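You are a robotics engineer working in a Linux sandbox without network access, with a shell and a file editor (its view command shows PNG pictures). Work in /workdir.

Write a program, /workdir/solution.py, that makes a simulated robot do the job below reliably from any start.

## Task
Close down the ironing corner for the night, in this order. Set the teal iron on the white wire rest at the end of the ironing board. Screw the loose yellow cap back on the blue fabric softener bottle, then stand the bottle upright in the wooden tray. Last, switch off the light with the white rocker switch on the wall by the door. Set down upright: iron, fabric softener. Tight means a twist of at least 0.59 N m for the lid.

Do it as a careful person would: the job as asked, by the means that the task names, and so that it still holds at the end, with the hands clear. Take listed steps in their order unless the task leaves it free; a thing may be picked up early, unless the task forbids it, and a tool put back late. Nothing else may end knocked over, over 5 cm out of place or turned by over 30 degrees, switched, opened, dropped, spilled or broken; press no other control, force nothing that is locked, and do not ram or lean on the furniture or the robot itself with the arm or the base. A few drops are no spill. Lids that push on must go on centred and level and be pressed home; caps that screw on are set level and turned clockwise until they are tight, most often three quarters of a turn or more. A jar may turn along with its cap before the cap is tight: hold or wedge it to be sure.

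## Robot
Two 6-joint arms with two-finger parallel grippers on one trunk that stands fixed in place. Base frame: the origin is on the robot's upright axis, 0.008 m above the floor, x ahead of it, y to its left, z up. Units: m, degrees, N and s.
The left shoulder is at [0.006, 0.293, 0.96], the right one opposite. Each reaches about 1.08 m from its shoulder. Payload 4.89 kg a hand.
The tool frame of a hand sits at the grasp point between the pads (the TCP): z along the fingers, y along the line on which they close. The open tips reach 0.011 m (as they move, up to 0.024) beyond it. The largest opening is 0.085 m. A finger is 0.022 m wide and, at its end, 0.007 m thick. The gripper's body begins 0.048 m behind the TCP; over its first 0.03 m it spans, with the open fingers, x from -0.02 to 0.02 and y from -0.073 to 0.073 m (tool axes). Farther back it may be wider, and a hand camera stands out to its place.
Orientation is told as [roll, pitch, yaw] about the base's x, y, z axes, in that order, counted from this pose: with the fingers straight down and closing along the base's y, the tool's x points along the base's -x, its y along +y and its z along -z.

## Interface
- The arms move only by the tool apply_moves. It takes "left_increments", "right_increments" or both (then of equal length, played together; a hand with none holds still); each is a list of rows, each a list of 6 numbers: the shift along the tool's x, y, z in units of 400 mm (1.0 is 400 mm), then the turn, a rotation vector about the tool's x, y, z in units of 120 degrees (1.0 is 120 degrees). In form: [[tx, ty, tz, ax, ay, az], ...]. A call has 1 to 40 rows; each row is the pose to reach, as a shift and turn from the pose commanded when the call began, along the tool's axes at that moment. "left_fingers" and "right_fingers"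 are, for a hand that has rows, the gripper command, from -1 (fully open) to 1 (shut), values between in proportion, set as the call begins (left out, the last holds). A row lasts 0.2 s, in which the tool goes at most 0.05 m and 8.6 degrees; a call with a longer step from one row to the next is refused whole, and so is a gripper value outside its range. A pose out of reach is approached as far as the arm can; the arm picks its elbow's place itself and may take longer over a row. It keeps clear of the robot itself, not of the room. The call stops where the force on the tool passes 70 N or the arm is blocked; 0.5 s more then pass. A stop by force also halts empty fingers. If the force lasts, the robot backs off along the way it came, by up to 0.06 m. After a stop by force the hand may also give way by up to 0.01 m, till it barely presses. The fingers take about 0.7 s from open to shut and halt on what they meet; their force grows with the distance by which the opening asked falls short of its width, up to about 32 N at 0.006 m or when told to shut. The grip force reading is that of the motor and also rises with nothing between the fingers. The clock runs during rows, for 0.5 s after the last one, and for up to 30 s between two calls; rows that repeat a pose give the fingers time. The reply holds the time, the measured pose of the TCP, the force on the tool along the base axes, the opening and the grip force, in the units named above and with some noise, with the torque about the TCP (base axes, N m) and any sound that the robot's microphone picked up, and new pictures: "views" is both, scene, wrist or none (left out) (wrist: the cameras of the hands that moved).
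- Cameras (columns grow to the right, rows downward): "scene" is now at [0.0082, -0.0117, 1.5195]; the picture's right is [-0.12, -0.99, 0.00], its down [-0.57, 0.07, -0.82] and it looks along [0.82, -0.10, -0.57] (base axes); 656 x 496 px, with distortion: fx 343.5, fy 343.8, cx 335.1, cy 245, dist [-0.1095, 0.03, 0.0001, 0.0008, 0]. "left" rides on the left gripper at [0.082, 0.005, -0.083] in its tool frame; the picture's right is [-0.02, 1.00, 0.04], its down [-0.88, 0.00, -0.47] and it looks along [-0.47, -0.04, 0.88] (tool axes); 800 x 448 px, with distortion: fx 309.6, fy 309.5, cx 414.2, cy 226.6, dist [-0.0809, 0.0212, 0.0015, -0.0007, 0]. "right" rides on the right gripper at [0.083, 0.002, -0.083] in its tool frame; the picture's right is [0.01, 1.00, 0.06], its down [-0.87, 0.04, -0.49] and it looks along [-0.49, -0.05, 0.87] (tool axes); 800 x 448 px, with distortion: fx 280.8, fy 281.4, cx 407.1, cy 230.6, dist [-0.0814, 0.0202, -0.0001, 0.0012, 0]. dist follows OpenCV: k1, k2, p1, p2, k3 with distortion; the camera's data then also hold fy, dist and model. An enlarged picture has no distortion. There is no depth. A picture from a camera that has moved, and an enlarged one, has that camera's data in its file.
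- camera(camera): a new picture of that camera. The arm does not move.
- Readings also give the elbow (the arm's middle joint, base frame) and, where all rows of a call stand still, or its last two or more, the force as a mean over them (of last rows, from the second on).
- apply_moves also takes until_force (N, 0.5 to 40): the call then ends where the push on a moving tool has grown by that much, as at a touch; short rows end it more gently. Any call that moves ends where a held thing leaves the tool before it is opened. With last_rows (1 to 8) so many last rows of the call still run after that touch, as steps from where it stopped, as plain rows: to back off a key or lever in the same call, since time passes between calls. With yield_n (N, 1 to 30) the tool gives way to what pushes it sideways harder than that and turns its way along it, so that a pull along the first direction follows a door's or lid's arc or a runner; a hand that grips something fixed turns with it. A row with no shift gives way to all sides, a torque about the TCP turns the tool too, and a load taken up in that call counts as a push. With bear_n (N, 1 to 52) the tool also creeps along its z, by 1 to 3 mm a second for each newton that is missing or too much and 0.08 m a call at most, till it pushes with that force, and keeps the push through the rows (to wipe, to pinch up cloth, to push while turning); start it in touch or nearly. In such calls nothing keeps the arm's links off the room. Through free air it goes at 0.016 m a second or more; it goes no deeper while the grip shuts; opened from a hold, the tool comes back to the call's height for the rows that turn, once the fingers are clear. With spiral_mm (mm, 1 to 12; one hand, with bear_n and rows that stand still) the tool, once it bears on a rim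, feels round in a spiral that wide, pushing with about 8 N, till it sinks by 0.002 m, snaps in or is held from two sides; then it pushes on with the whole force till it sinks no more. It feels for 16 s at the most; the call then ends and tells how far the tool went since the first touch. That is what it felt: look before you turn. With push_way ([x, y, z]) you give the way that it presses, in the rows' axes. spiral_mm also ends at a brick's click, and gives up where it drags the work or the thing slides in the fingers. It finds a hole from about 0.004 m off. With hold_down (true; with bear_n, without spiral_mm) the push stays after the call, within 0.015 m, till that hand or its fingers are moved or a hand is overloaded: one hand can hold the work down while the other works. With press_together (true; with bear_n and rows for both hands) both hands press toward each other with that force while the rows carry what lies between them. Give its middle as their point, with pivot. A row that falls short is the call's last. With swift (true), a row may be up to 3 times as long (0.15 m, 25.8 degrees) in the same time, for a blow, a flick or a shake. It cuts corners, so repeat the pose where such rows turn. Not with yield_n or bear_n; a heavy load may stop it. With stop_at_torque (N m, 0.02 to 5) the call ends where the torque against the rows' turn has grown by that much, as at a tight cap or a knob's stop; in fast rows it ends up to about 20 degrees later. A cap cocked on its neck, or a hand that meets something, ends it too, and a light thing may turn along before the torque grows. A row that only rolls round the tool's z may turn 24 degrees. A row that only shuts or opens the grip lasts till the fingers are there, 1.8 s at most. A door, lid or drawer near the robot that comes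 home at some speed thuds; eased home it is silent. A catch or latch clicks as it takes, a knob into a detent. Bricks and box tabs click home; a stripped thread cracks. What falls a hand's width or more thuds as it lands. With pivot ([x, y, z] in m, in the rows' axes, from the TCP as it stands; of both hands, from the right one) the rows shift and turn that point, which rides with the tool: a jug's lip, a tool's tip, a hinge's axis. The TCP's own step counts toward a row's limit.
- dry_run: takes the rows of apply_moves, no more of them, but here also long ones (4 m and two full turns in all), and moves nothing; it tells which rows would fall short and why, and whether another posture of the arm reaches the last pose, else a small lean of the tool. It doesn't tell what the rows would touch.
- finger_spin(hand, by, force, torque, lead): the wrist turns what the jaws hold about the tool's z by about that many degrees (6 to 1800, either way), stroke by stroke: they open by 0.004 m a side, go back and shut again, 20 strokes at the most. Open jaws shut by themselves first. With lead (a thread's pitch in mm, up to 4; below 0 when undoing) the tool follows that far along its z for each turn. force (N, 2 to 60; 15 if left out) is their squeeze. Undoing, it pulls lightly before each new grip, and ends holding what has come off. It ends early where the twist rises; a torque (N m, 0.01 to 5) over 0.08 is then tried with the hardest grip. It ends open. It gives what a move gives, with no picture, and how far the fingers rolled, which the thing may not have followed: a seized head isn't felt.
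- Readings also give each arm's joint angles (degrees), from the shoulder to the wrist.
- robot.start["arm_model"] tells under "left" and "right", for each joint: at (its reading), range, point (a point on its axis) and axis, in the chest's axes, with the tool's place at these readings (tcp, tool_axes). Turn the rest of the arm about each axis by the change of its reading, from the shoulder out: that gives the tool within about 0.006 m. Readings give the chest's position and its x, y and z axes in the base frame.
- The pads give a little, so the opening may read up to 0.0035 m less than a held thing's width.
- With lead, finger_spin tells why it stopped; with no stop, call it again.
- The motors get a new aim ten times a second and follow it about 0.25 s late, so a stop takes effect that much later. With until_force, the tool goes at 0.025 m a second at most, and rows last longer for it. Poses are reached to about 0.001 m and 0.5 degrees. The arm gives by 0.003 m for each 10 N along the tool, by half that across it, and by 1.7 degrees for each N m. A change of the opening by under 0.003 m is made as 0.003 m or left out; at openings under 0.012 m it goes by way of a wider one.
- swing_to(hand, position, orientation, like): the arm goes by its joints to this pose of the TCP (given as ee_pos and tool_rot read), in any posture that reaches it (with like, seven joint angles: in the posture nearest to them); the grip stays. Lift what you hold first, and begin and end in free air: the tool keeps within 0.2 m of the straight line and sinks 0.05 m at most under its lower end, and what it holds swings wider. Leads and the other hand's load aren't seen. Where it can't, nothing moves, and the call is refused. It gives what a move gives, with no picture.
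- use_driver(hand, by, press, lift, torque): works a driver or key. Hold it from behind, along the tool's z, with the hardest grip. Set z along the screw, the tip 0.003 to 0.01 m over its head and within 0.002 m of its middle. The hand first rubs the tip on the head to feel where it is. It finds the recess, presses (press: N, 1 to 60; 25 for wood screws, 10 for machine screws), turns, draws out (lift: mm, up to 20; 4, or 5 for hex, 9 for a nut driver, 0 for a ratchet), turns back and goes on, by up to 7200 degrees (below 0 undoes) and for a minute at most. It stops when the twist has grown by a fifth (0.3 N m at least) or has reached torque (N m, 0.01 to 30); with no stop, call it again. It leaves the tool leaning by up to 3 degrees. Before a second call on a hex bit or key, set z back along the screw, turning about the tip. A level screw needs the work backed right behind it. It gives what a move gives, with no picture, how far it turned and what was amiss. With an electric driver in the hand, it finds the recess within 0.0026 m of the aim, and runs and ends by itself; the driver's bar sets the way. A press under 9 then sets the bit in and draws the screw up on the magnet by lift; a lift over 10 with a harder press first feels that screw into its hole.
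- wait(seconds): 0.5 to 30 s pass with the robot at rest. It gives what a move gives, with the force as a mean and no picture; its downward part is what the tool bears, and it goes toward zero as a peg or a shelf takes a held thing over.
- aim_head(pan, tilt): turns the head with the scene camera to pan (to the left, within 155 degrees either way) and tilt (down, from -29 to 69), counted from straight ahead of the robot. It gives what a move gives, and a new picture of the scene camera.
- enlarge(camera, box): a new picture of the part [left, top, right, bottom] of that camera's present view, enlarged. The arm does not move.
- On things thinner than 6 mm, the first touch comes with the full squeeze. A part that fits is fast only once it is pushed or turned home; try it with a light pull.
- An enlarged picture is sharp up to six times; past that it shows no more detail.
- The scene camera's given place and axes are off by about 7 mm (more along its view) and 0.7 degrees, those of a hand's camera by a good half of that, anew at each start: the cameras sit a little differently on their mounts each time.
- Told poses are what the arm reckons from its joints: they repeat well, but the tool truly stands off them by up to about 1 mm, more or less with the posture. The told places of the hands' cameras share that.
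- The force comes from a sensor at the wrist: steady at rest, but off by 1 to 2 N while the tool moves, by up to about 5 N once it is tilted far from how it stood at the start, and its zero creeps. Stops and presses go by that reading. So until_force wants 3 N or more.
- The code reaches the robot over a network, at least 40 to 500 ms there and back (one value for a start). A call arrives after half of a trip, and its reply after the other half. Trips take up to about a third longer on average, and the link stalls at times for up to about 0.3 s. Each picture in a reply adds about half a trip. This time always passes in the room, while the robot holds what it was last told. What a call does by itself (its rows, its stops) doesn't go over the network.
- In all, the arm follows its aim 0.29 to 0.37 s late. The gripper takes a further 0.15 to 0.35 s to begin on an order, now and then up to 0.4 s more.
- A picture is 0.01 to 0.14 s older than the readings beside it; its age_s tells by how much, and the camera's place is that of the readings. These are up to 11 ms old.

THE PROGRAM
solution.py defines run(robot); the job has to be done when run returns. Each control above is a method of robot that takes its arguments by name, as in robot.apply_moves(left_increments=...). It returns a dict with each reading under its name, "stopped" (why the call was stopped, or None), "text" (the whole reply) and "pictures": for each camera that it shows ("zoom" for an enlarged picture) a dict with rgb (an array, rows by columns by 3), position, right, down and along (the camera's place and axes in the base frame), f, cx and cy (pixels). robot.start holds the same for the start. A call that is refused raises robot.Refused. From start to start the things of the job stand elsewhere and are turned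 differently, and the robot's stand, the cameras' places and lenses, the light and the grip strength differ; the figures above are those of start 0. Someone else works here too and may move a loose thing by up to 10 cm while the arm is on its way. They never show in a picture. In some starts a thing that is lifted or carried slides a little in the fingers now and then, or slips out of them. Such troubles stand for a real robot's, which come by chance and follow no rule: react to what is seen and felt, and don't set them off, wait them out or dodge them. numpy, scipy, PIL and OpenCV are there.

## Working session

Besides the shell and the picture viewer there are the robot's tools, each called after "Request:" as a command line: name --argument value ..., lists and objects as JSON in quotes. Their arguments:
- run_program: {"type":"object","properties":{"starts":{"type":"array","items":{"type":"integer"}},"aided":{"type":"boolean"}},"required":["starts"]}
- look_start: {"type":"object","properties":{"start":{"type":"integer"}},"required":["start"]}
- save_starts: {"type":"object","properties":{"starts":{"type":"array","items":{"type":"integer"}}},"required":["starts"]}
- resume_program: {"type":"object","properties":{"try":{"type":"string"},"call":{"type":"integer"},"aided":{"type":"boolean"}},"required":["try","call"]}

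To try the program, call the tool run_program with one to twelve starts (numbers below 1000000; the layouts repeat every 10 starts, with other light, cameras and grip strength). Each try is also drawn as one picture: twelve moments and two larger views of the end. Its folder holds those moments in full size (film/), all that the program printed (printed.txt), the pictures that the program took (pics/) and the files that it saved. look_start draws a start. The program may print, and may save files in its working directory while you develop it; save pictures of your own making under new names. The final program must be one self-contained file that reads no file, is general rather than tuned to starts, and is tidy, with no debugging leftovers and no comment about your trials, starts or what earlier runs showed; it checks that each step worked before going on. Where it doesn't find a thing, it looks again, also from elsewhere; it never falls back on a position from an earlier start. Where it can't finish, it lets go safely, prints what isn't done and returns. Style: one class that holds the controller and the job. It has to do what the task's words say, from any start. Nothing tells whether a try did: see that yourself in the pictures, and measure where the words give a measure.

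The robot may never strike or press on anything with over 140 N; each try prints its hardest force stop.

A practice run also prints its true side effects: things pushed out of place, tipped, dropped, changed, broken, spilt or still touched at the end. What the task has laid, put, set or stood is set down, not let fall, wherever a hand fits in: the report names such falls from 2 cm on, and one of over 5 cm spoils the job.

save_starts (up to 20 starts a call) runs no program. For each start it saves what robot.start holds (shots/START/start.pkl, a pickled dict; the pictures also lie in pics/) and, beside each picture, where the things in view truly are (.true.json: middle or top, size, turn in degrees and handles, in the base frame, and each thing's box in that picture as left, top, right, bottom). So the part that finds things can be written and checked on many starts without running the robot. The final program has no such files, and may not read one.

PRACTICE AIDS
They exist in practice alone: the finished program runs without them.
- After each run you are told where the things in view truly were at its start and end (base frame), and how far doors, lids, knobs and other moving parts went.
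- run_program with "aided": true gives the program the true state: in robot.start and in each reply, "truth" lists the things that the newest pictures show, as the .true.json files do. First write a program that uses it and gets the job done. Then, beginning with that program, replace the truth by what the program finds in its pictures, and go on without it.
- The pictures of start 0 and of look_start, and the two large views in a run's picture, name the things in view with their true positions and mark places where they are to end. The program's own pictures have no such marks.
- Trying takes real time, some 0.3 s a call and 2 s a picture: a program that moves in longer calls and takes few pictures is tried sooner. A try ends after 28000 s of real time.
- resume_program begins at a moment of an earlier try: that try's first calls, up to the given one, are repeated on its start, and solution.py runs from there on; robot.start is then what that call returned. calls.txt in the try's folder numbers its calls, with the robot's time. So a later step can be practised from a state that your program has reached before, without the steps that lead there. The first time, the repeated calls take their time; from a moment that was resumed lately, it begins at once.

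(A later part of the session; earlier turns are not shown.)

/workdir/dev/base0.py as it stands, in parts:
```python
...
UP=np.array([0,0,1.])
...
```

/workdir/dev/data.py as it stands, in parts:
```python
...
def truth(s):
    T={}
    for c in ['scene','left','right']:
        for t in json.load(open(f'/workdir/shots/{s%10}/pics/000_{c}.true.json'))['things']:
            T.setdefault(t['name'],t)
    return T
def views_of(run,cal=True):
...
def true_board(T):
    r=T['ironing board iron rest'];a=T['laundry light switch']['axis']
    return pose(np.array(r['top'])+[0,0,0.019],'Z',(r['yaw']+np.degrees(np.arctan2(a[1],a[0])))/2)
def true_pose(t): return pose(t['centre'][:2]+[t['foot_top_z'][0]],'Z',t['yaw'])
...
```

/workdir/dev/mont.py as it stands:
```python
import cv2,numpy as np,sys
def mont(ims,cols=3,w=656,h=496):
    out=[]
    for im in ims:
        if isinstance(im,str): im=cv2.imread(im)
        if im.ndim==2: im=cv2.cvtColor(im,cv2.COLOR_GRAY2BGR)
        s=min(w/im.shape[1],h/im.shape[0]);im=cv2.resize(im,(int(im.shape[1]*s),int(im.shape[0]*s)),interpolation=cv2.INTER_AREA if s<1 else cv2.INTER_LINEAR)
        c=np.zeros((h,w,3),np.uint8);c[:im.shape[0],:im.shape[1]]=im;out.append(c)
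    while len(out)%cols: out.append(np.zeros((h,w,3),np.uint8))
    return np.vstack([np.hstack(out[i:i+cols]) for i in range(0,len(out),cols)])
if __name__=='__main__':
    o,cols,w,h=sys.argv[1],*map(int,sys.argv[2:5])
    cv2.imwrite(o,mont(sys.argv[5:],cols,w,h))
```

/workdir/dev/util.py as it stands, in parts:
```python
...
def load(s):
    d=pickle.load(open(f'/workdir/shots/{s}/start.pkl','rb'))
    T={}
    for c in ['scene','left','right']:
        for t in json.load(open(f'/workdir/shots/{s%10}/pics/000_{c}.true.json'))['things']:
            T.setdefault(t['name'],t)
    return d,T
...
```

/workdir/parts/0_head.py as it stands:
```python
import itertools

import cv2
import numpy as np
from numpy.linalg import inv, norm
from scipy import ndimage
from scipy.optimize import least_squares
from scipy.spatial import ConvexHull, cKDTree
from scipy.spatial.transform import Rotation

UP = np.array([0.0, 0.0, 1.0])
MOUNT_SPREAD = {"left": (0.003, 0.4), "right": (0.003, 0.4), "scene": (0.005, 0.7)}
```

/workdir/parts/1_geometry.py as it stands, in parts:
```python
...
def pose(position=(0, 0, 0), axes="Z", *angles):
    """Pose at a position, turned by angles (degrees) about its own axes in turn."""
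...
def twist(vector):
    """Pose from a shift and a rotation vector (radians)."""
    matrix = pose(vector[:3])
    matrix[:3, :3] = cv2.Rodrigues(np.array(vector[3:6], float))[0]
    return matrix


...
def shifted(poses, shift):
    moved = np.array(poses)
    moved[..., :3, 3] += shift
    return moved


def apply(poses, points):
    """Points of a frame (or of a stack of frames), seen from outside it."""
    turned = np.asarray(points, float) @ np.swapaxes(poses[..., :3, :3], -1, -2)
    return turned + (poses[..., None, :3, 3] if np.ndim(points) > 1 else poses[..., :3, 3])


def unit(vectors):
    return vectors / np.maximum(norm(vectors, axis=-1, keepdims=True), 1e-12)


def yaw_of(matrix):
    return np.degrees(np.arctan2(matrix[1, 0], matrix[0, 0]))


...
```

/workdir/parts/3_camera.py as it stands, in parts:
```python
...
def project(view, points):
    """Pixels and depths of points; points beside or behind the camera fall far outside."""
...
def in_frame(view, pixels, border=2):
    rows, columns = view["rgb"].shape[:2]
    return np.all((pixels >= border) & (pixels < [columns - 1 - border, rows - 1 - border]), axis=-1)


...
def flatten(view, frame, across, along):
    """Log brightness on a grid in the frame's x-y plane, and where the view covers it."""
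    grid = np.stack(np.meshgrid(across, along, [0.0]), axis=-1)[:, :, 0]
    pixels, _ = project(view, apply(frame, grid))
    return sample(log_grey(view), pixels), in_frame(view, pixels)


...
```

View /workdir/v/a.png

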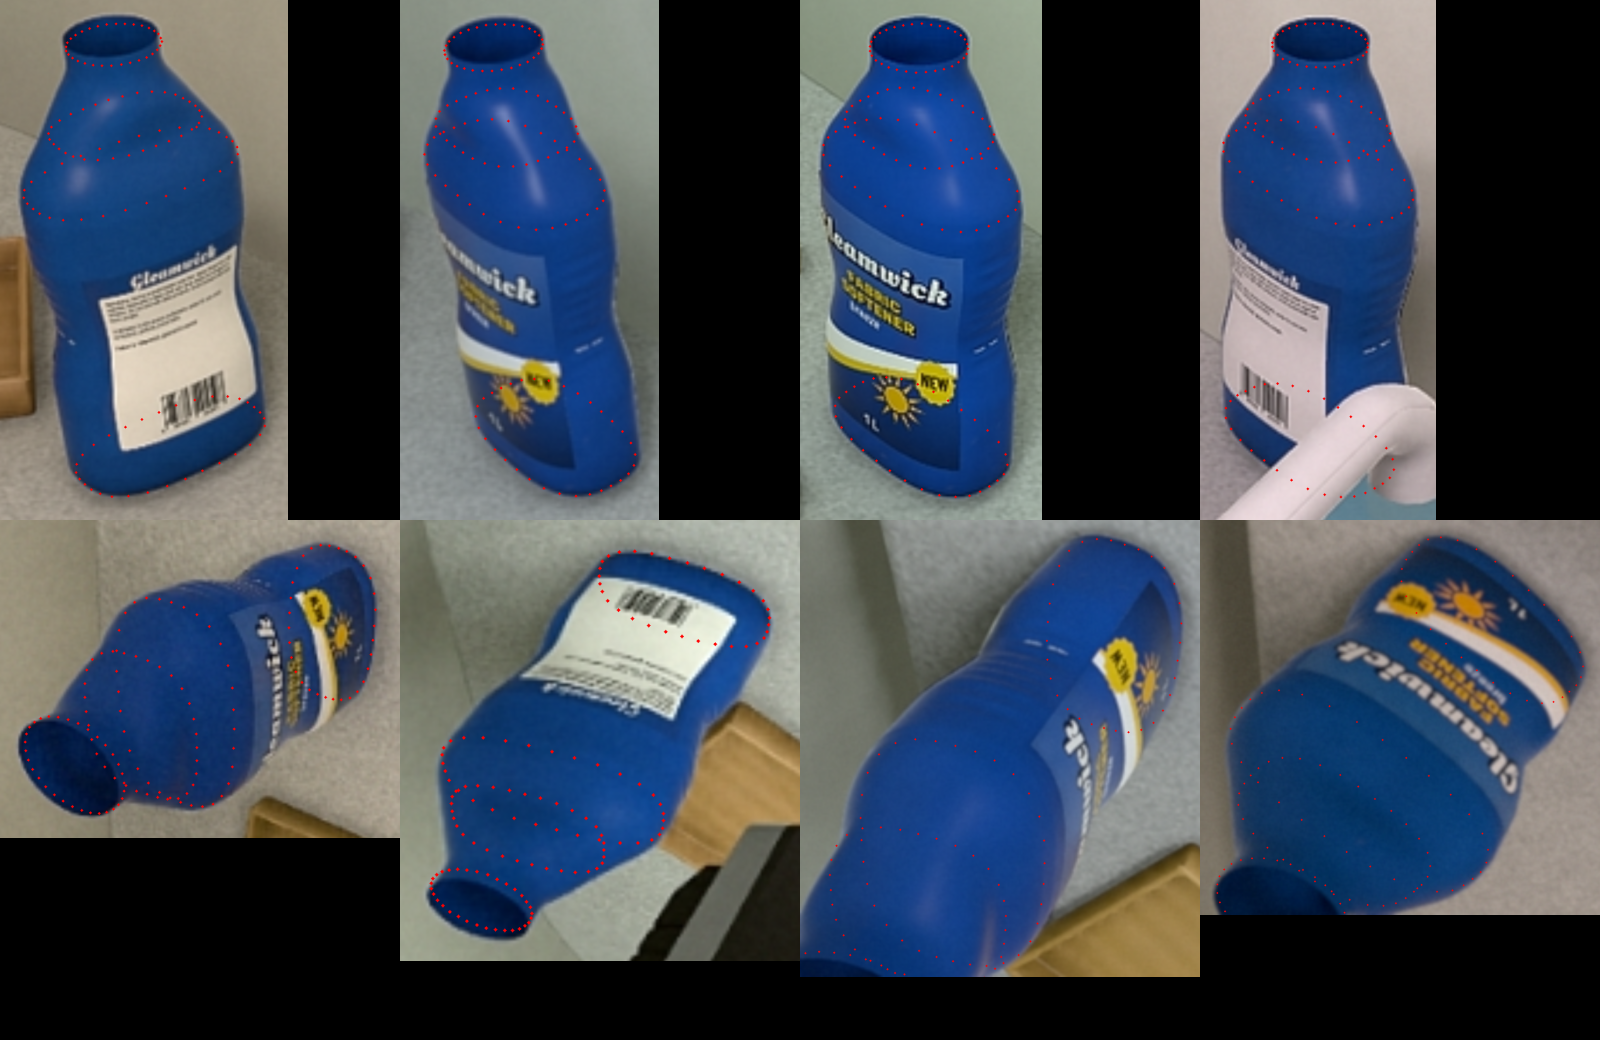

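```bash
cd /workdir && cat > parts/4_things.py <<'E'


# ---------------------------------------------------------------- the loose things

def loft(*sections):
    """Points (m) of level rings, each given by height, half length, half width (mm) and squareness."""
    angles = np.radians(np.arange(0, 360, 11.25))
    circle = np.column_stack([np.cos(angles), np.sin(angles), 0 * angles])
    return np.concatenate([circle / norm(circle, power, axis=1)[:, None] * [length, width, 0] + UP * height
                           for height, length, width, power in sections]) / 1000


def mirrored(*corners):
    """Points (m) of a shape from the corners (mm) of its one side."""
    return np.concatenate([corners, np.multiply(corners, [1, -1, 1])]) / 1000


# Each thing stands on its own x-y plane; x is its long way, on the iron from nose to heel.
COLOURED = {
    "iron": mirrored((-137, 2, 10), (-106, 14, 6), (-32, 33, 4), (14, 43, 4), (79, 51, 4), (134, 54, 7),
                     (140, 53, 42), (136, 27, 68), (40, 30, 75), (-100, 5, 66), (-42, 13, 148), (-31, 13, 148)),
    "bottle": loft((3, 53.5, 30, 2.8), (46, 54.7, 31, 2.8), (85, 50, 30, 2.6), (125, 54, 31, 2.6),
                   (165, 55, 31, 2.5), (191, 39, 27, 2.2), (235, 21, 21, 2)),
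    "cap": loft((0, 25, 25, 2), (34, 25, 25, 2), (36, 23, 23, 2)),
    "tray": loft((0, 121, 79, 40), (27, 121, 79, 40)),
}
CORE = {"iron": (0.04, 0.025), "bottle": (0.16, 0.028), "cap": (0.018, 0.017), "tray": (0.014, 0.04)}


def colour_masks(view):
    """Which pixels have each thing's colour, once the picture's cast is taken out."""
    rgb = cv2.GaussianBlur(view["rgb"].astype(np.float32), (0, 0), 0.7)
    coarse = rgb[::4, ::4].reshape(-1, 3) + 1
    pale = coarse[coarse.min(axis=1) >= np.percentile(coarse.min(axis=1), 75)]
    hue, strength, value = cv2.split(cv2.cvtColor(rgb / np.median(pale, axis=0), cv2.COLOR_RGB2HSV))
    chroma = strength * value
    yellow = (hue > 33) & (hue < 66) & (strength > 0.5) & (chroma + strength + np.minimum(hue - 41, 7) / 25 > 1.35)
    return {
        "iron": (hue > 160) & (hue < 204) & (strength > 0.17) & (chroma > 0.1),
        "bottle": (hue >= 204) & (hue < 245) & (strength > 0.45) & (chroma > 0.12),
        "cap": yellow,
        "tray": (hue > 24) & (hue < 50) & (strength > 0.36) & (chroma > 0.22) & ~yellow,
        "dark": (value < 0.3) & (chroma < 0.1),
    }


def beyond_hull(points, cloud):
    """How far points lie outside the convex hull of a flat cloud (negative inside)."""
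    corners = cloud[cv2.convexHull(cloud.astype(np.float32), returnPoints=False)[:, 0]]
    normals = unit(np.roll(corners, -1, axis=0) - corners) @ [[0, -1], [1, 0]]
    return (points @ normals.T - np.sum(corners * normals, axis=1)).max(axis=1)


def covered(view, points, margin=0.0):
    """Mask of the pixels that the points' convex hull covers, grown by a margin (m)."""
    grown = points[:, None] + margin * np.concatenate([np.eye(3), -np.eye(3)])
    pixels = np.clip(project(view, grown.reshape(-1, 3))[0], -3000, 3000)
    mask = np.zeros(view["rgb"].shape[:2], np.uint8)
    return cv2.fillConvexPoly(mask, cv2.convexHull(pixels.round().astype(np.int32)), 1) > 0


def hiding(view, name):
    """Mask of the robot's dark parts and of the other things, which may stand before this one."""
    others = np.any([mask for key, mask in view["masks"].items() if key != name], axis=0)
    return cv2.dilate(cv2.erode(others.astype(np.uint8), None, iterations=2), None, iterations=6) > 0


def outline(view, name, points, margin):
    """Pixels on the convex outline of a thing's colour near the points, where nothing hides it."""
    mask = view["masks"][name] & covered(view, points, margin)
    mask = cv2.morphologyEx(mask.astype(np.uint8), cv2.MORPH_OPEN, None)
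    if mask.sum() < 40 or project(view, points)[1].min() < 0.02:
        return np.zeros((0, 2))
    edge = np.concatenate(cv2.findContours(mask, cv2.RETR_EXTERNAL, cv2.CHAIN_APPROX_NONE)[0])[:, 0]
    edge = edge[(beyond_hull(edge, edge) > -1.3) & in_frame(view, edge) & ~hiding(view, name)[edge[:, 1], edge[:, 0]]]
    return edge[::len(edge) // 80 + 1].astype(float)


def likely_spots(views, name, spots):
    """The few spots, best first, over which the views show a thick patch of the thing's colour."""
    height, radius = CORE[name]
    votes = np.zeros(len(spots))
    for view in views:
        pixels, depth = project(view, spots + UP * height)
        shown = in_frame(view, pixels)
        columns, rows = pixels[shown].round().astype(int).T
        inside = cv2.distanceTransform(view["masks"][name].astype(np.uint8), cv2.DIST_L2, 3)[rows, columns]
        against = (inside == 0) & ~hiding(view, name)[rows, columns]
        votes[shown] += np.minimum(inside * depth[shown] / view["focal"][0] / radius, 1.2) - 0.3 * against
    found = []
    while len(found) < 3 and votes.max() > 0.5:
        found.append(spots[votes.argmax()])
        votes[norm(spots - found[-1], axis=1) < 3 * radius] = 0
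    return found


def fit_outline(views, name, starts, size, spread, margin):
    """The pose and size that bring the thing's shape onto its outlines, from the best of the starts.

    spread tells how far the shifts, the turns about the base's axes and the three sizes may vary.
    The result's match is the share of the outline that the shape explains.
    """
    shape = COLOURED[name]
    near = np.concatenate([apply(start, shape * size) for start in starts])
    edges = [(view, edge) for view in views for edge in [outline(view, name, near, margin)] if len(edge) > 12]
    if not edges:
        return {"pose": starts[0], "size": size, "match": 0.0}
    steps = np.diag(spread)[np.flatnonzero(spread)]

    def state(values, start):
        change = values @ steps
        placed = pose(start[:3, 3]) @ twist(change) @ shifted(start, -start[:3, 3])
        return {"pose": placed, "size": size * (1 + change[6:])}

    def misses(values, start):
        thing, result = state(values, start), [values]
        points = apply(thing["pose"], shape * thing["size"])
        for view, edge in edges:
            pixels, depth = project(view, points)
            pixel = depth.mean() / view["focal"][0]
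            noise = np.hypot(0.002 if view["camera"] == "scene" else 0.001, 0.7 * pixel)
            result.append((beyond_hull(edge, pixels) + 0.5) * pixel / noise)
        return np.concatenate(result)

    def solve(values, start, scale):
        return least_squares(misses, values, args=(start,), loss="cauchy", f_scale=scale, max_nfev=15, ftol=1e-4)

    rough, start = min(((solve(np.zeros(len(steps)), start, 6), start) for start in starts), key=lambda fit: fit[0].cost)
    fine = solve(rough.x, start, 1.5)
    return dict(state(fine.x, start), match=np.mean(np.abs(fine.fun[len(steps):]) < 3))


def find_thing(views, name, spots, size, spread, stance=np.eye(4)):
    """The thing as it stands over one of the spots, or None."""
    turns = {"iron": range(0, 360, 45), "cap": [0]}.get(name, range(0, 180, 45))
    for spot in likely_spots(views, name, spots):
        thing = fit_outline(views, name, [pose(spot, "Z", turn) @ stance for turn in turns], size, spread, CORE[name][1])
        for margin in (0.015, 0.006):
            thing = fit_outline(views, name, [thing["pose"]], size, spread, margin)
        if thing["match"] > 0.6:
            return thing
    return None
E
cat > dev/t_find.py <<'E'
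exec(open('dev/data.py').read())
N={'iron':'iron','bottle':'fabric softener','cap':'lid','tray':'guest amenity tray'}
spots=np.mgrid[0.2:1.2:0.02,-0.7:0.8:0.02,0.75:1.0:0.02].reshape(3,-1).T
for s in range(12):
    V=views_of(f'010_start{s}')[:15];T=pickle.load(open(f'runs/010_start{s}/pics.pkl','rb'))[1];z=true_board(T)[2,3]
    for v in V: v['masks']=colour_masks(v)
    for k in N:
        t0=time.time()
        f=find_thing(V,k,spots,np.ones(3),[.03,.03,.03,0,0,0 if k=='cap' else .5]+([.08,.08,0] if k=='tray' else [.02]*3))
        if f is None: print(s,k,None);continue
        t=T.get(N[k]);
        if t is None: print(s,k,'no truth',f['pose'][2,3]-z,f['size']);continue
        c=np.array(t.get('centre',t.get('top')));c[2]=z
        dy=(yaw_of(f['pose'])-t.get('yaw',0)+90)%(360 if k=='iron' else 180)-90
        print(s,k,((f['pose'][:3,3]-c)*1000).round(1),round(dy,1) if k!='cap' else '',(f['size']*100).round(1),round(f['match'],2),round(time.time()-t0,1), (f['size'][:2]*[242,158]-np.array(t['size'][:2])*1000).round() if k=='tray' else '')
E
python3 dev/t_find.py | sort -k2,2 -s
```

```text
0 bottle [-0.2  1.   1.3] 0.1 [ 99.4 102.5 100.3] 1.0 0.8 
1 bottle [-0.4 -1.3 -0.7] 1.1 [ 99.1  98.3 101. ] 1.0 0.9 
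2 bottle [-2.  -0.4  4.6] 0.4 [ 98.6 103.1  99. ] 0.98 0.9 
3 bottle [ 0.7 -0.1 -0.5] 0.3 [ 99.9 101.  100.6] 1.0 0.8 
4 bottle [ 1.9  1.1 -2.1] -0.7 [ 98.4  97.9 101. ] 1.0 0.8 
5 bottle [-0.9 -0.7 -1. ] -0.4 [ 99.2  99.3 100.7] 0.96 0.6 
6 bottle [-1.4  2.7  1. ] 1.2 [101.3  98.8 100.1] 0.97 0.7 
7 bottle [ 0.7 -0.1 -1.3] -1.1 [ 99.  101.7 100.9] 0.97 0.7 
8 bottle [-0.4  1.4  1. ] 0.5 [ 99.6  99.7 100.5] 0.99 0.8 
9 bottle [-2.8  1.   1.4] -1.3 [ 98.4  96.1 100.3] 0.92 1.0 
10 bottle [ 0.3  1.6 -0.4] -0.0 [ 99.  101.4 100.5] 1.0 0.8 
11 bottle [-0.3  0.8  0.1] 0.9 [ 98.8  98.2 100.8] 1.0 0.8 
0 cap [0.4 0.3 2. ]  [96.3 92.9 99.8] 1.0 0.3 
1 cap [-0.2 -1.7  0.5]  [95.  92.4 98.3] 1.0 0.4 
2 cap [-2.1 -1.9  4. ]  [92.4 89.  99.2] 0.99 0.4 
3 cap [0.5 0.2 0.2]  [97.4 94.4 98.8] 0.99 0.4 
4 cap [ 2.   1.  -1.4]  [ 93.4  90.2 100.5] 1.0 0.4 
5 cap [-1.  -1.4 -0.4]  [92.6 88.6 99.3] 1.0 0.3 
6 cap [-0.7  2.6  1.3]  [97.2 94.3 98.5] 0.99 0.4 
7 cap [ 0.3  0.4 -0. ]  [ 93.6  91.1 100.8] 1.0 0.4 
8 cap [-0.2  1.9  2.4]  [94.4 91.2 99.3] 0.99 0.4 
9 cap [-0.6  0.9  0.7]  [ 93.4  89.6 100.7] 1.0 0.4 
10 cap [0.7 0.7 0.9]  [92.1 88.8 98.2] 1.0 0.4 
11 cap [-0.5  0.2  1.6]  [ 92.5  90.1 100.2] 1.0 0.4 
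0 iron [0.5 0.1 0.6] -0.4 [101.   96.2 100. ] 0.97 1.3 
1 iron [-1.4 -2.1  0.5] 0.7 [101.3  98.9 100.2] 0.97 1.5 
2 iron [-0.7 -0.5  1.5] -0.2 [100.6  98.7 100.1] 0.94 1.4 
3 iron [-2.2  0.9 -0.4] 0.3 [ 98.2 100.7 102.8] 0.94 1.4 
4 iron [ 3.9 -1.4 -4.9] -0.5 [ 99.6 100.  101.4] 0.93 1.5 
5 iron [-0.4 -1.6 -0.3] -0.2 [101.7  99.1  98.8] 0.95 1.0 
6 iron [ 0.6  1.5 -0.6] -0.1 [102.2  98.5  99. ] 0.95 1.1 
7 iron [ 29.6 -26.   -3. ] 160.1 [100.  110.4 101.9] 0.87 1.5 
8 iron [0.3 1.1 2.1] -0.0 [100.2 101.7  98.4] 0.91 1.3 
9 iron [-0.8 -0.8 -3.6] -0.7 [101.4  90.7 103.5] 0.96 1.3 
10 iron [ 0.3 -0.  -1.8] -0.6 [102.1  92.6 101.4] 0.96 1.2 
11 iron [-1.4 -0.5  1.4] 0.4 [100.7  99.3  99.9] 0.96 1.2 
0 tray [-2.   0.5  0.6] 0.5 [ 95.5  91.6 100. ] 0.99 0.8 [13.  5.]
1 tray [-3.6 -2.4 -0.2] 0.3 [ 90.9  88.4 100. ] 0.99 0.8 [10.  5.]
2 tray [-4.9 -3.9  4.3] -0.6 [ 96.7  99.7 100. ] 0.99 0.6 [7. 8.]
3 tray [-2.5 -0.9  0.3] -0.2 [ 97.   89.1 100. ] 0.96 0.8 [13.  7.]
4 tray [ 0.2  0.4 -1.6] 0.2 [101.1  98.6 100. ] 0.98 0.7 [9. 8.]
5 tray [-1.8 -0.8 -1.4] -0.5 [104.2  95.5 100. ] 0.99 0.6 [9. 8.]
6 tray [-2.8  1.8 -1.6] 0.6 [ 94.7  94.4 100. ] 0.99 0.7 [11.  7.]
7 tray [-1.5 -1.1  0.1] 0.2 [102.7  90.4 100. ] 1.0 0.6 [8. 8.]
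8 tray [-0.6  1.7 -1.1] 0.5 [ 91.7  99.7 100. ] 1.0 0.7 [ 3. 13.]
9 tray [-1.9 -0.1 -0.5] 0.3 [ 91.5  99.9 100. ] 0.99 0.8 [ 8. 10.]
10 tray [-2.5  1.2 -0. ] 0.5 [ 95.3  91.8 100. ] 0.99 0.8 [13.  5.]
11 tray [-6.1 -0.7  2.5] 0.2 [ 90.1  85.9 100. ] 0.98 0.8 [8. 1.]
```

```bash
cd /workdir && cat >> dev/data.py <<'E'
def draw(V,name,th,margin=0.015,cols=5,w=320,h=260,out='v/a.png'):
    ims=[]
    for v in V:
        pts=apply(th['pose'],COLOURED[name]*th['size']);px=project(v,pts)[0]
        if not in_frame(v,px).any(): continue
        K=3;im=cv2.resize(v['rgb'][:,:,::-1],None,fx=K,fy=K);px=(px+.5)*K
        cv2.polylines(im,[cv2.convexHull(px.astype(np.int32))],True,(0,0,255),1)
        for p in outline(v,name,pts,margin): cv2.circle(im,tuple(((p+.5)*K).astype(int)),2,(0,255,0),-1)
        a=np.maximum(px.min(0)-40,0).astype(int);b=(px.max(0)+40).astype(int)
        ims.append(im[a[1]:b[1],a[0]:b[0]])
    cv2.imwrite(out,mont(ims,cols,w,h))
E
python3 - <<'E'
exec(open('dev/data.py').read())
V=views_of(f'010_start7')[:15]
for v in V: v['masks']=colour_masks(v)
P=true_pose(truth(7)['iron'])
draw(V,'iron',{'pose':P,'size':np.ones(3)})
spots=np.mgrid[0.2:1.2:0.02,-0.7:0.8:0.02,0.75:1.0:0.02].reshape(3,-1).T
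sp=likely_spots(V,'iron',spots);print(sp,P[:3,3],yaw_of(P))
for t in range(0,360,45):
    f=fit_outline(V,'iron',[pose(sp[0],'Z',t)],np.ones(3),[.03,.03,.03,0,0,.5,0,0,0],0.12);print(t,yaw_of(f['pose']),f['pose'][:3,3],f['match'])
E
```

```text
[array([0.74, 0.12, 0.89]), array([0.68, 0.18, 0.89]), array([0.8 , 0.1 , 0.83])] [0.69 0.2  0.88] -40.99999999999999
0 -40.290945330891375 [0.7  0.19 0.88] 0.8131313131313131
45 120.62089767554988 [0.72 0.17 0.88] 0.6905503634475597
90 119.21822574680579 [0.71 0.18 0.88] 0.6923809523809524
135 119.21033510332344 [0.71 0.18 0.88] 0.6897533206831119
180 119.25652427998187 [0.71 0.18 0.88] 0.6920877025738799
225 -101.58603722875893 [0.77 0.22 0.88] 0.2711864406779661
270 -40.39629993194282 [0.7  0.19 0.88] 0.842
315 -41.03976179150238 [0.7  0.2  0.88] 0.9450337512054002
```

View /workdir/v/a.png

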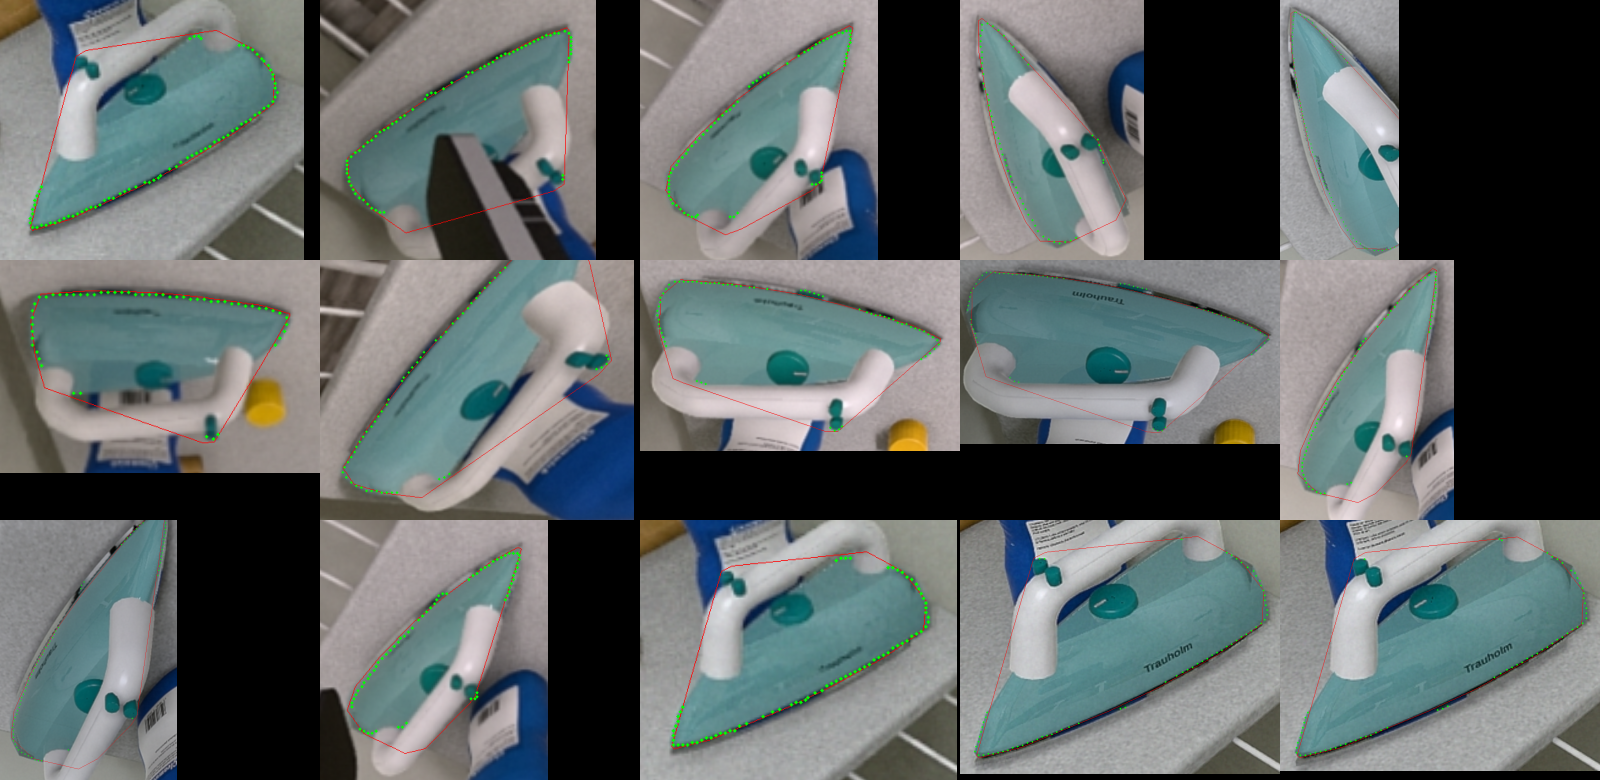

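```bash
cd /workdir && python3 - <<'E'
s=open('parts/4_things.py').read()
i=s.index('def hiding(')
s=s[:i]+'''def hiding(view, name):
    """Mask of the robot's dark parts and of the other things, which may stand before this one."""
    others = np.any([mask for key, mask in view["masks"].items() if key != name], axis=0)
    return cv2.dilate(cv2.erode(others.astype(np.uint8), None, iterations=2), None, iterations=5) > 0


def patch(view, name, points, margin):
    """The thing's colour near the points: its convex hull and the free pixels of its outline."""
    mask = view["masks"][name] & covered(view, points, margin)
    mask = cv2.morphologyEx(mask.astype(np.uint8), cv2.MORPH_OPEN, None)
    if mask.sum() < 40 or project(view, points.mean(axis=0))[1] < 0.05:
        return None
    edge = np.concatenate(cv2.findContours(mask, cv2.RETR_EXTERNAL, cv2.CHAIN_APPROX_NONE)[0])[:, 0]
    hull, hidden = cv2.fillConvexPoly(mask, cv2.convexHull(edge), 1) > 0, hiding(view, name)
    edge = edge[beyond_hull(edge, edge) > -1.3]
    edge = np.concatenate([edge[::len(edge) // 60 + 1], edge[(edge @ CIRCLE[:, :2].T).argmax(axis=0)]])
    edge = edge[in_frame(view, edge) & ~hidden[edge[:, 1], edge[:, 0]]]
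    return {"view": view, "hull": hull, "hidden": hidden, "edge": edge} if len(edge) > 15 else None


def patches(views, name, things, margin):
    points = np.concatenate([apply(thing["pose"], COLOURED[name] * thing["size"]) for thing in things])
    return [found for view in views for found in [patch(view, name, points, margin)] if found]


def overlaps(seen, name, thing):
    """For each patch, how well it and the thing's shape cover each other (0 to 1)."""
    points, shares = apply(thing["pose"], COLOURED[name] * thing["size"]), []
    for found in seen:
        shape = covered(found["view"], points)
        shares.append((shape & found["hull"]).sum() / (shape & ~found["hidden"] | found["hull"]).sum())
    return shares or [0.0]


def likely_spots(views, name, spots):
    """The few spots, best first, over which the views show a thick patch of the thing's colour."""
    height, radius = CORE[name]
    votes = np.zeros(len(spots))
    for view in views:
        pixels, depth = project(view, spots + UP * height)
        shown = in_frame(view, pixels)
        columns, rows = pixels[shown].round().astype(int).T
        inside = cv2.distanceTransform(view["masks"][name].astype(np.uint8), cv2.DIST_L2, 3)[rows, columns]
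        against = (inside == 0) & ~hiding(view, name)[rows, columns]
        votes[shown] += np.minimum(inside * depth[shown] / view["focal"][0] / radius, 1) - 0.3 * against
    for _ in range(3):
        if votes.max() > 0.5:
            near = norm(spots - spots[votes.argmax()], axis=1) < 0.8 * np.ptp(COLOURED[name][:, 0])
            yield spots[near & (votes > 0.8 * votes.max())].mean(axis=0)
            votes[near] = 0


def fit_outline(seen, name, start, spread, scale):
    """The pose and size near the start's that bring the thing's shape onto the patches' outlines.

    spread tells how far the shifts, the turns about the base's axes and the three sizes may vary.
    """
    steps = np.diag(spread)[np.flatnonzero(spread)]
    origin = start["pose"][:3, 3]

    def state(values):
        change = values @ steps
        return {"pose": shifted(twist(change) @ shifted(start["pose"], -origin), origin),
                "size": start["size"] * (1 + change[6:])}

    def misses(values):
        thing, result = state(values), [2 * values]
        points = apply(thing["pose"], COLOURED[name] * thing["size"])
        for found in seen:
            pixels, depth = project(found["view"], points)
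            pixel = depth.mean() / found["view"]["focal"][0]
            noise = np.hypot(0.002 if found["view"]["camera"] == "scene" else 0.001, 0.7 * pixel)
            result.append((beyond_hull(found["edge"], pixels) + 0.7) * pixel / noise)
        return np.concatenate(result)

    return state(least_squares(misses, np.zeros(len(steps)), loss="cauchy", f_scale=scale, max_nfev=20, ftol=1e-4).x)


def match_thing(views, name, starts, spread):
    """The best fit from these starts, or None where the views don't bear it out."""
    seen = patches(views, name, starts, 1.5 * CORE[name][1])
    fits = [fit_outline(seen, name, start, np.r_[spread[:6], 0, 0, 0], 8) for start in starts]
    thing = max(fits, key=lambda fit: np.mean(overlaps(seen, name, fit)))
    for margin, scale in ((0.015, 3), (0.006, 1.5)):
        thing = fit_outline(patches(views, name, [thing], margin), name, dict(thing, size=starts[0]["size"]), spread, scale)
    thing["match"] = np.median(overlaps(patches(views, name, [thing], CORE[name][1]), name, thing))
    return thing if thing["match"] > 0.7 else None


def find_thing(views, name, spots, size, spread):
    """The thing as it stands over one of the spots, or None."""
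    turns = {"iron": range(0, 360, 45), "cap": [0]}.get(name, range(0, 180, 45))
    for spot in likely_spots(views, name, spots):
        thing = match_thing(views, name, [{"pose": pose(spot, "Z", turn), "size": size} for turn in turns], spread)
        if thing:
            return thing
    return None
'''
s=s.replace('''    angles = np.radians(np.arange(0, 360, 11.25))
    circle = np.column_stack([np.cos(angles), np.sin(angles), 0 * angles])
    return np.concatenate([circle / norm(circle, power''','''    return np.concatenate([CIRCLE / norm(CIRCLE, power''')
open('parts/4_things.py','w').write(s)
s=open('parts/0_head.py').read()
s=s.replace('MOUNT_SPREAD','CIRCLE = np.array([[np.cos(angle), np.sin(angle), 0] for angle in np.arange(32) * np.pi / 16])\nMOUNT_SPREAD').replace('from scipy.spatial import ConvexHull, cKDTree\n','')
open('parts/0_head.py','w').write(s)
s=open('dev/data.py').read()
s=s.replace("outline(v,name,pts,margin)","(patch(v,name,pts,margin) or {'edge':[]})['edge']")
open('dev/data.py','w').write(s)
E
python3 dev/t_find.py | sort -k2,2 -s
```

```text
0 bottle [-0.4  1.   1.2] 0.1 [100.4 103.2 100.6] 0.97 0.6 
1 bottle [ 0.  -1.2 -0.7] 0.4 [100.4 100.3 101. ] 0.96 0.6 
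2 bottle [-1.9 -0.3  3.5] -0.0 [ 99.4 102.6  99.8] 0.97 0.5 
3 bottle [ 0.8 -0.1 -1.1] 0.3 [100.7 102.1 101.1] 0.97 0.5 
4 bottle [ 2.2  1.1 -2.1] -0.5 [100.   99.7 101.1] 0.96 0.5 
5 bottle [-1.  -0.8 -1.2] -0.3 [ 99.9 100.3 101. ] 0.83 0.5 
6 bottle [-1.   2.5  0. ] 1.0 [101.9 100.4 100.6] 0.93 0.5 
7 bottle [ 0.5 -0.2 -1.5] -1.4 [ 99.6 102.3 101.3] 0.93 0.5 
8 bottle [-0.4  1.3  0.8] 0.7 [100.7 101.2 100.8] 0.95 0.5 
9 bottle [-2.3  0.8  0.5] -1.0 [ 99.4  97.9 100.8] 0.91 0.6 
10 bottle [ 0.2  1.6 -0.5] 0.0 [100.1 102.4 100.8] 0.96 0.5 
11 bottle [-0.4  0.8  0.1] 0.8 [ 99.5  99.8 101. ] 0.95 0.6 
0 cap [0.5 0.3 1.9]  [ 98.6  95.2 100.1] 0.93 0.3 
1 cap [-0.2 -1.7  0.2]  [ 96.9  94.3 100. ] 0.91 0.3 
2 cap [-2.1 -1.9  3.9]  [ 94.   91.1 100.1] 0.91 0.3 
3 cap [0.6 0.2 0. ]  [99.4 96.5 99.7] 0.9 0.2 
4 cap [ 2.2  1.1 -1.7]  [ 95.2  92.5 101.1] 0.91 0.3 
5 cap [-0.9 -1.4 -0.6]  [94.7 91.1 99.9] 0.88 0.3 
6 cap [-0.6  2.7  1.1]  [99.5 96.5 99.4] 0.91 0.3 
7 cap [ 0.2  0.4 -0. ]  [ 95.   93.4 101.7] 0.89 0.3 
8 cap [-0.2  1.9  2.3]  [96.7 93.8 99.7] 0.92 0.3 
9 cap [-0.5  0.9  0.7]  [ 95.5  92.2 100.7] 0.9 0.3 
10 cap [0.6 0.7 0.9]  [94.4 91.2 99.1] 0.89 0.3 
11 cap [-0.6  0.2  1.7]  [ 94.5  92.3 100.6] 0.88 0.3 
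0 iron [ 0.9 -0.2  1.1] -0.4 [101.1  98.1 100.5] 0.92 0.8 
1 iron [-1.5 -1.8  0.1] 0.6 [101.6  99.8 101.2] 0.95 0.8 
2 iron [-0.6 -0.9  1.7] -0.3 [101.   99.6 101.2] 0.96 0.7 
3 iron [-2.1  0.5  0.3] 0.2 [ 98.9 101.9 102.5] 0.96 0.9 
4 iron [ 2.7 -1.7 -4.5] -0.1 [ 99.4 101.5 102.5] 0.93 0.8 
5 iron [-0.1 -1.9  0.3] -0.3 [101.5 100.6  99.6] 0.92 0.8 
6 iron [ 1.1  1.1 -0.8] -0.3 [102.3  99.8 100. ] 0.92 0.7 
7 iron [ 0.8 -0.2 -1.6] -0.5 [102.2  97.7 100.2] 0.93 0.7 
8 iron [0.2 1.4 2.4] 0.2 [100.7 102.4  99.1] 0.93 0.7 
9 iron [-0.7 -1.1 -3. ] -0.8 [101.7  92.6 103.6] 0.93 0.8 
10 iron [ 0.8 -0.3 -1. ] -0.4 [101.9  95.5 103. ] 0.92 0.7 
11 iron [-1.7  0.1  1.1] 0.3 [100.9 100.2 101. ] 0.94 0.8 
0 tray [-4.9  0.3  3. ] 0.5 [ 96.1  92.4 100. ] 0.96 0.6 [14.  6.]
1 tray [-4.9 -2.5  1. ] 0.3 [ 92.  89. 100.] 0.96 0.6 [13.  6.]
2 tray [-4.2 -3.7  3.9] -0.7 [ 97.9 101.4 100. ] 0.96 0.6 [10. 10.]
3 tray [-1.6 -0.7 -0.5] -0.3 [ 98.2  90.5 100. ] 0.95 0.6 [16.  9.]
4 tray [ 1.3  0.4 -2.2] 0.3 [102.3 100.2 100. ] 0.95 0.5 [12. 10.]
5 tray [-0.7 -0.7 -2.1] -0.8 [105.9  97.5 100. ] 0.95 0.4 [13. 11.]
6 tray [-2.5  2.  -1.8] 0.6 [ 96.   95.8 100. ] 0.96 0.6 [14.  9.]
7 tray [-0.8 -0.8  0.1] 0.5 [103.9  92.1 100. ] 0.96 0.5 [10. 10.]
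8 tray [-1.4  1.2 -0.3] 0.5 [ 92.8 100.9 100. ] 0.97 0.5 [ 5. 14.]
9 tray [-1.4  0.1 -0.8] 0.3 [ 92.5 101.3 100. ] 0.96 0.5 [11. 12.]
10 tray [-4.2  1.1  1.3] 0.5 [ 96.3  92.6 100. ] 0.96 0.6 [15.  6.]
11 tray [-5.9 -0.4  2.5] 0.2 [ 91.3  87.1 100. ] 0.94 0.5 [11.  3.]
```

```bash
cd /workdir && python3 - <<'E'
s=open('parts/4_things.py').read()
s=s.replace('''"size": start["size"] * (1 + change[6:])}''','''"size": start["size"] * (1 + change[6] + np.r_[change[7:], 0])}''')
s=s.replace("the turns about the base's axes and the three sizes may vary","the turns about the base's axes, the size, the length and the width may vary")
s=s.replace('loft((0, 25, 25, 2), (34, 25, 25, 2), (36, 23, 23, 2))','loft((0, 24, 24, 2), (34, 24, 24, 2), (36, 22, 22, 2))')
open('parts/4_things.py','w').write(s)
E
cat > dev/t_rest.py <<'E'
exec(open('dev/data.py').read())
ims=[]
for s in (0,3,4,7):
    V=views_of(f'010_start{s}')[:15];Bd=true_board(truth(s))
    X,Y=np.arange(-.15,.2,.001),np.arange(-.22,.22,.001);acc=0;n=0
    for v in V:
        g,ok=flatten(v,Bd@pose([0,0,-.022]),X,Y)
        r=np.minimum(cv2.morphologyEx(g,cv2.MORPH_TOPHAT,np.ones((15,15),np.uint8)),.4)
        acc=acc+r*ok;n=n+ok
    ims.append(np.clip(acc/n*900,0,255).astype(np.uint8))
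for s in (0,3,4,7):
    V=views_of(f'010_start{s}');T=truth(s);Bd=true_board(T);pv=np.array(T['laundry light switch']['pivot'])
    F=pose(pv,'ZX',yaw_of(Bd),-90)
    row=[]
    for i in (0,1,5,6,12,15,16,17):
        g,ok=flatten(V[i],F,np.arange(-.05,.05,.0005),np.arange(-.08,.08,.0005))
        row.append(np.clip((g-np.median(g))*500+180,0,255).astype(np.uint8)*ok)
    ims.append(np.hstack(row))
top=np.zeros((440,1600),np.uint8);t=np.hstack(ims[:4])[:440];top[:t.shape[0],:t.shape[1]]=t
cv2.imwrite('v/a.png',np.vstack([top]+ims[4:7]))
E
python3 dev/t_rest.py
```

```text
(no output)
```

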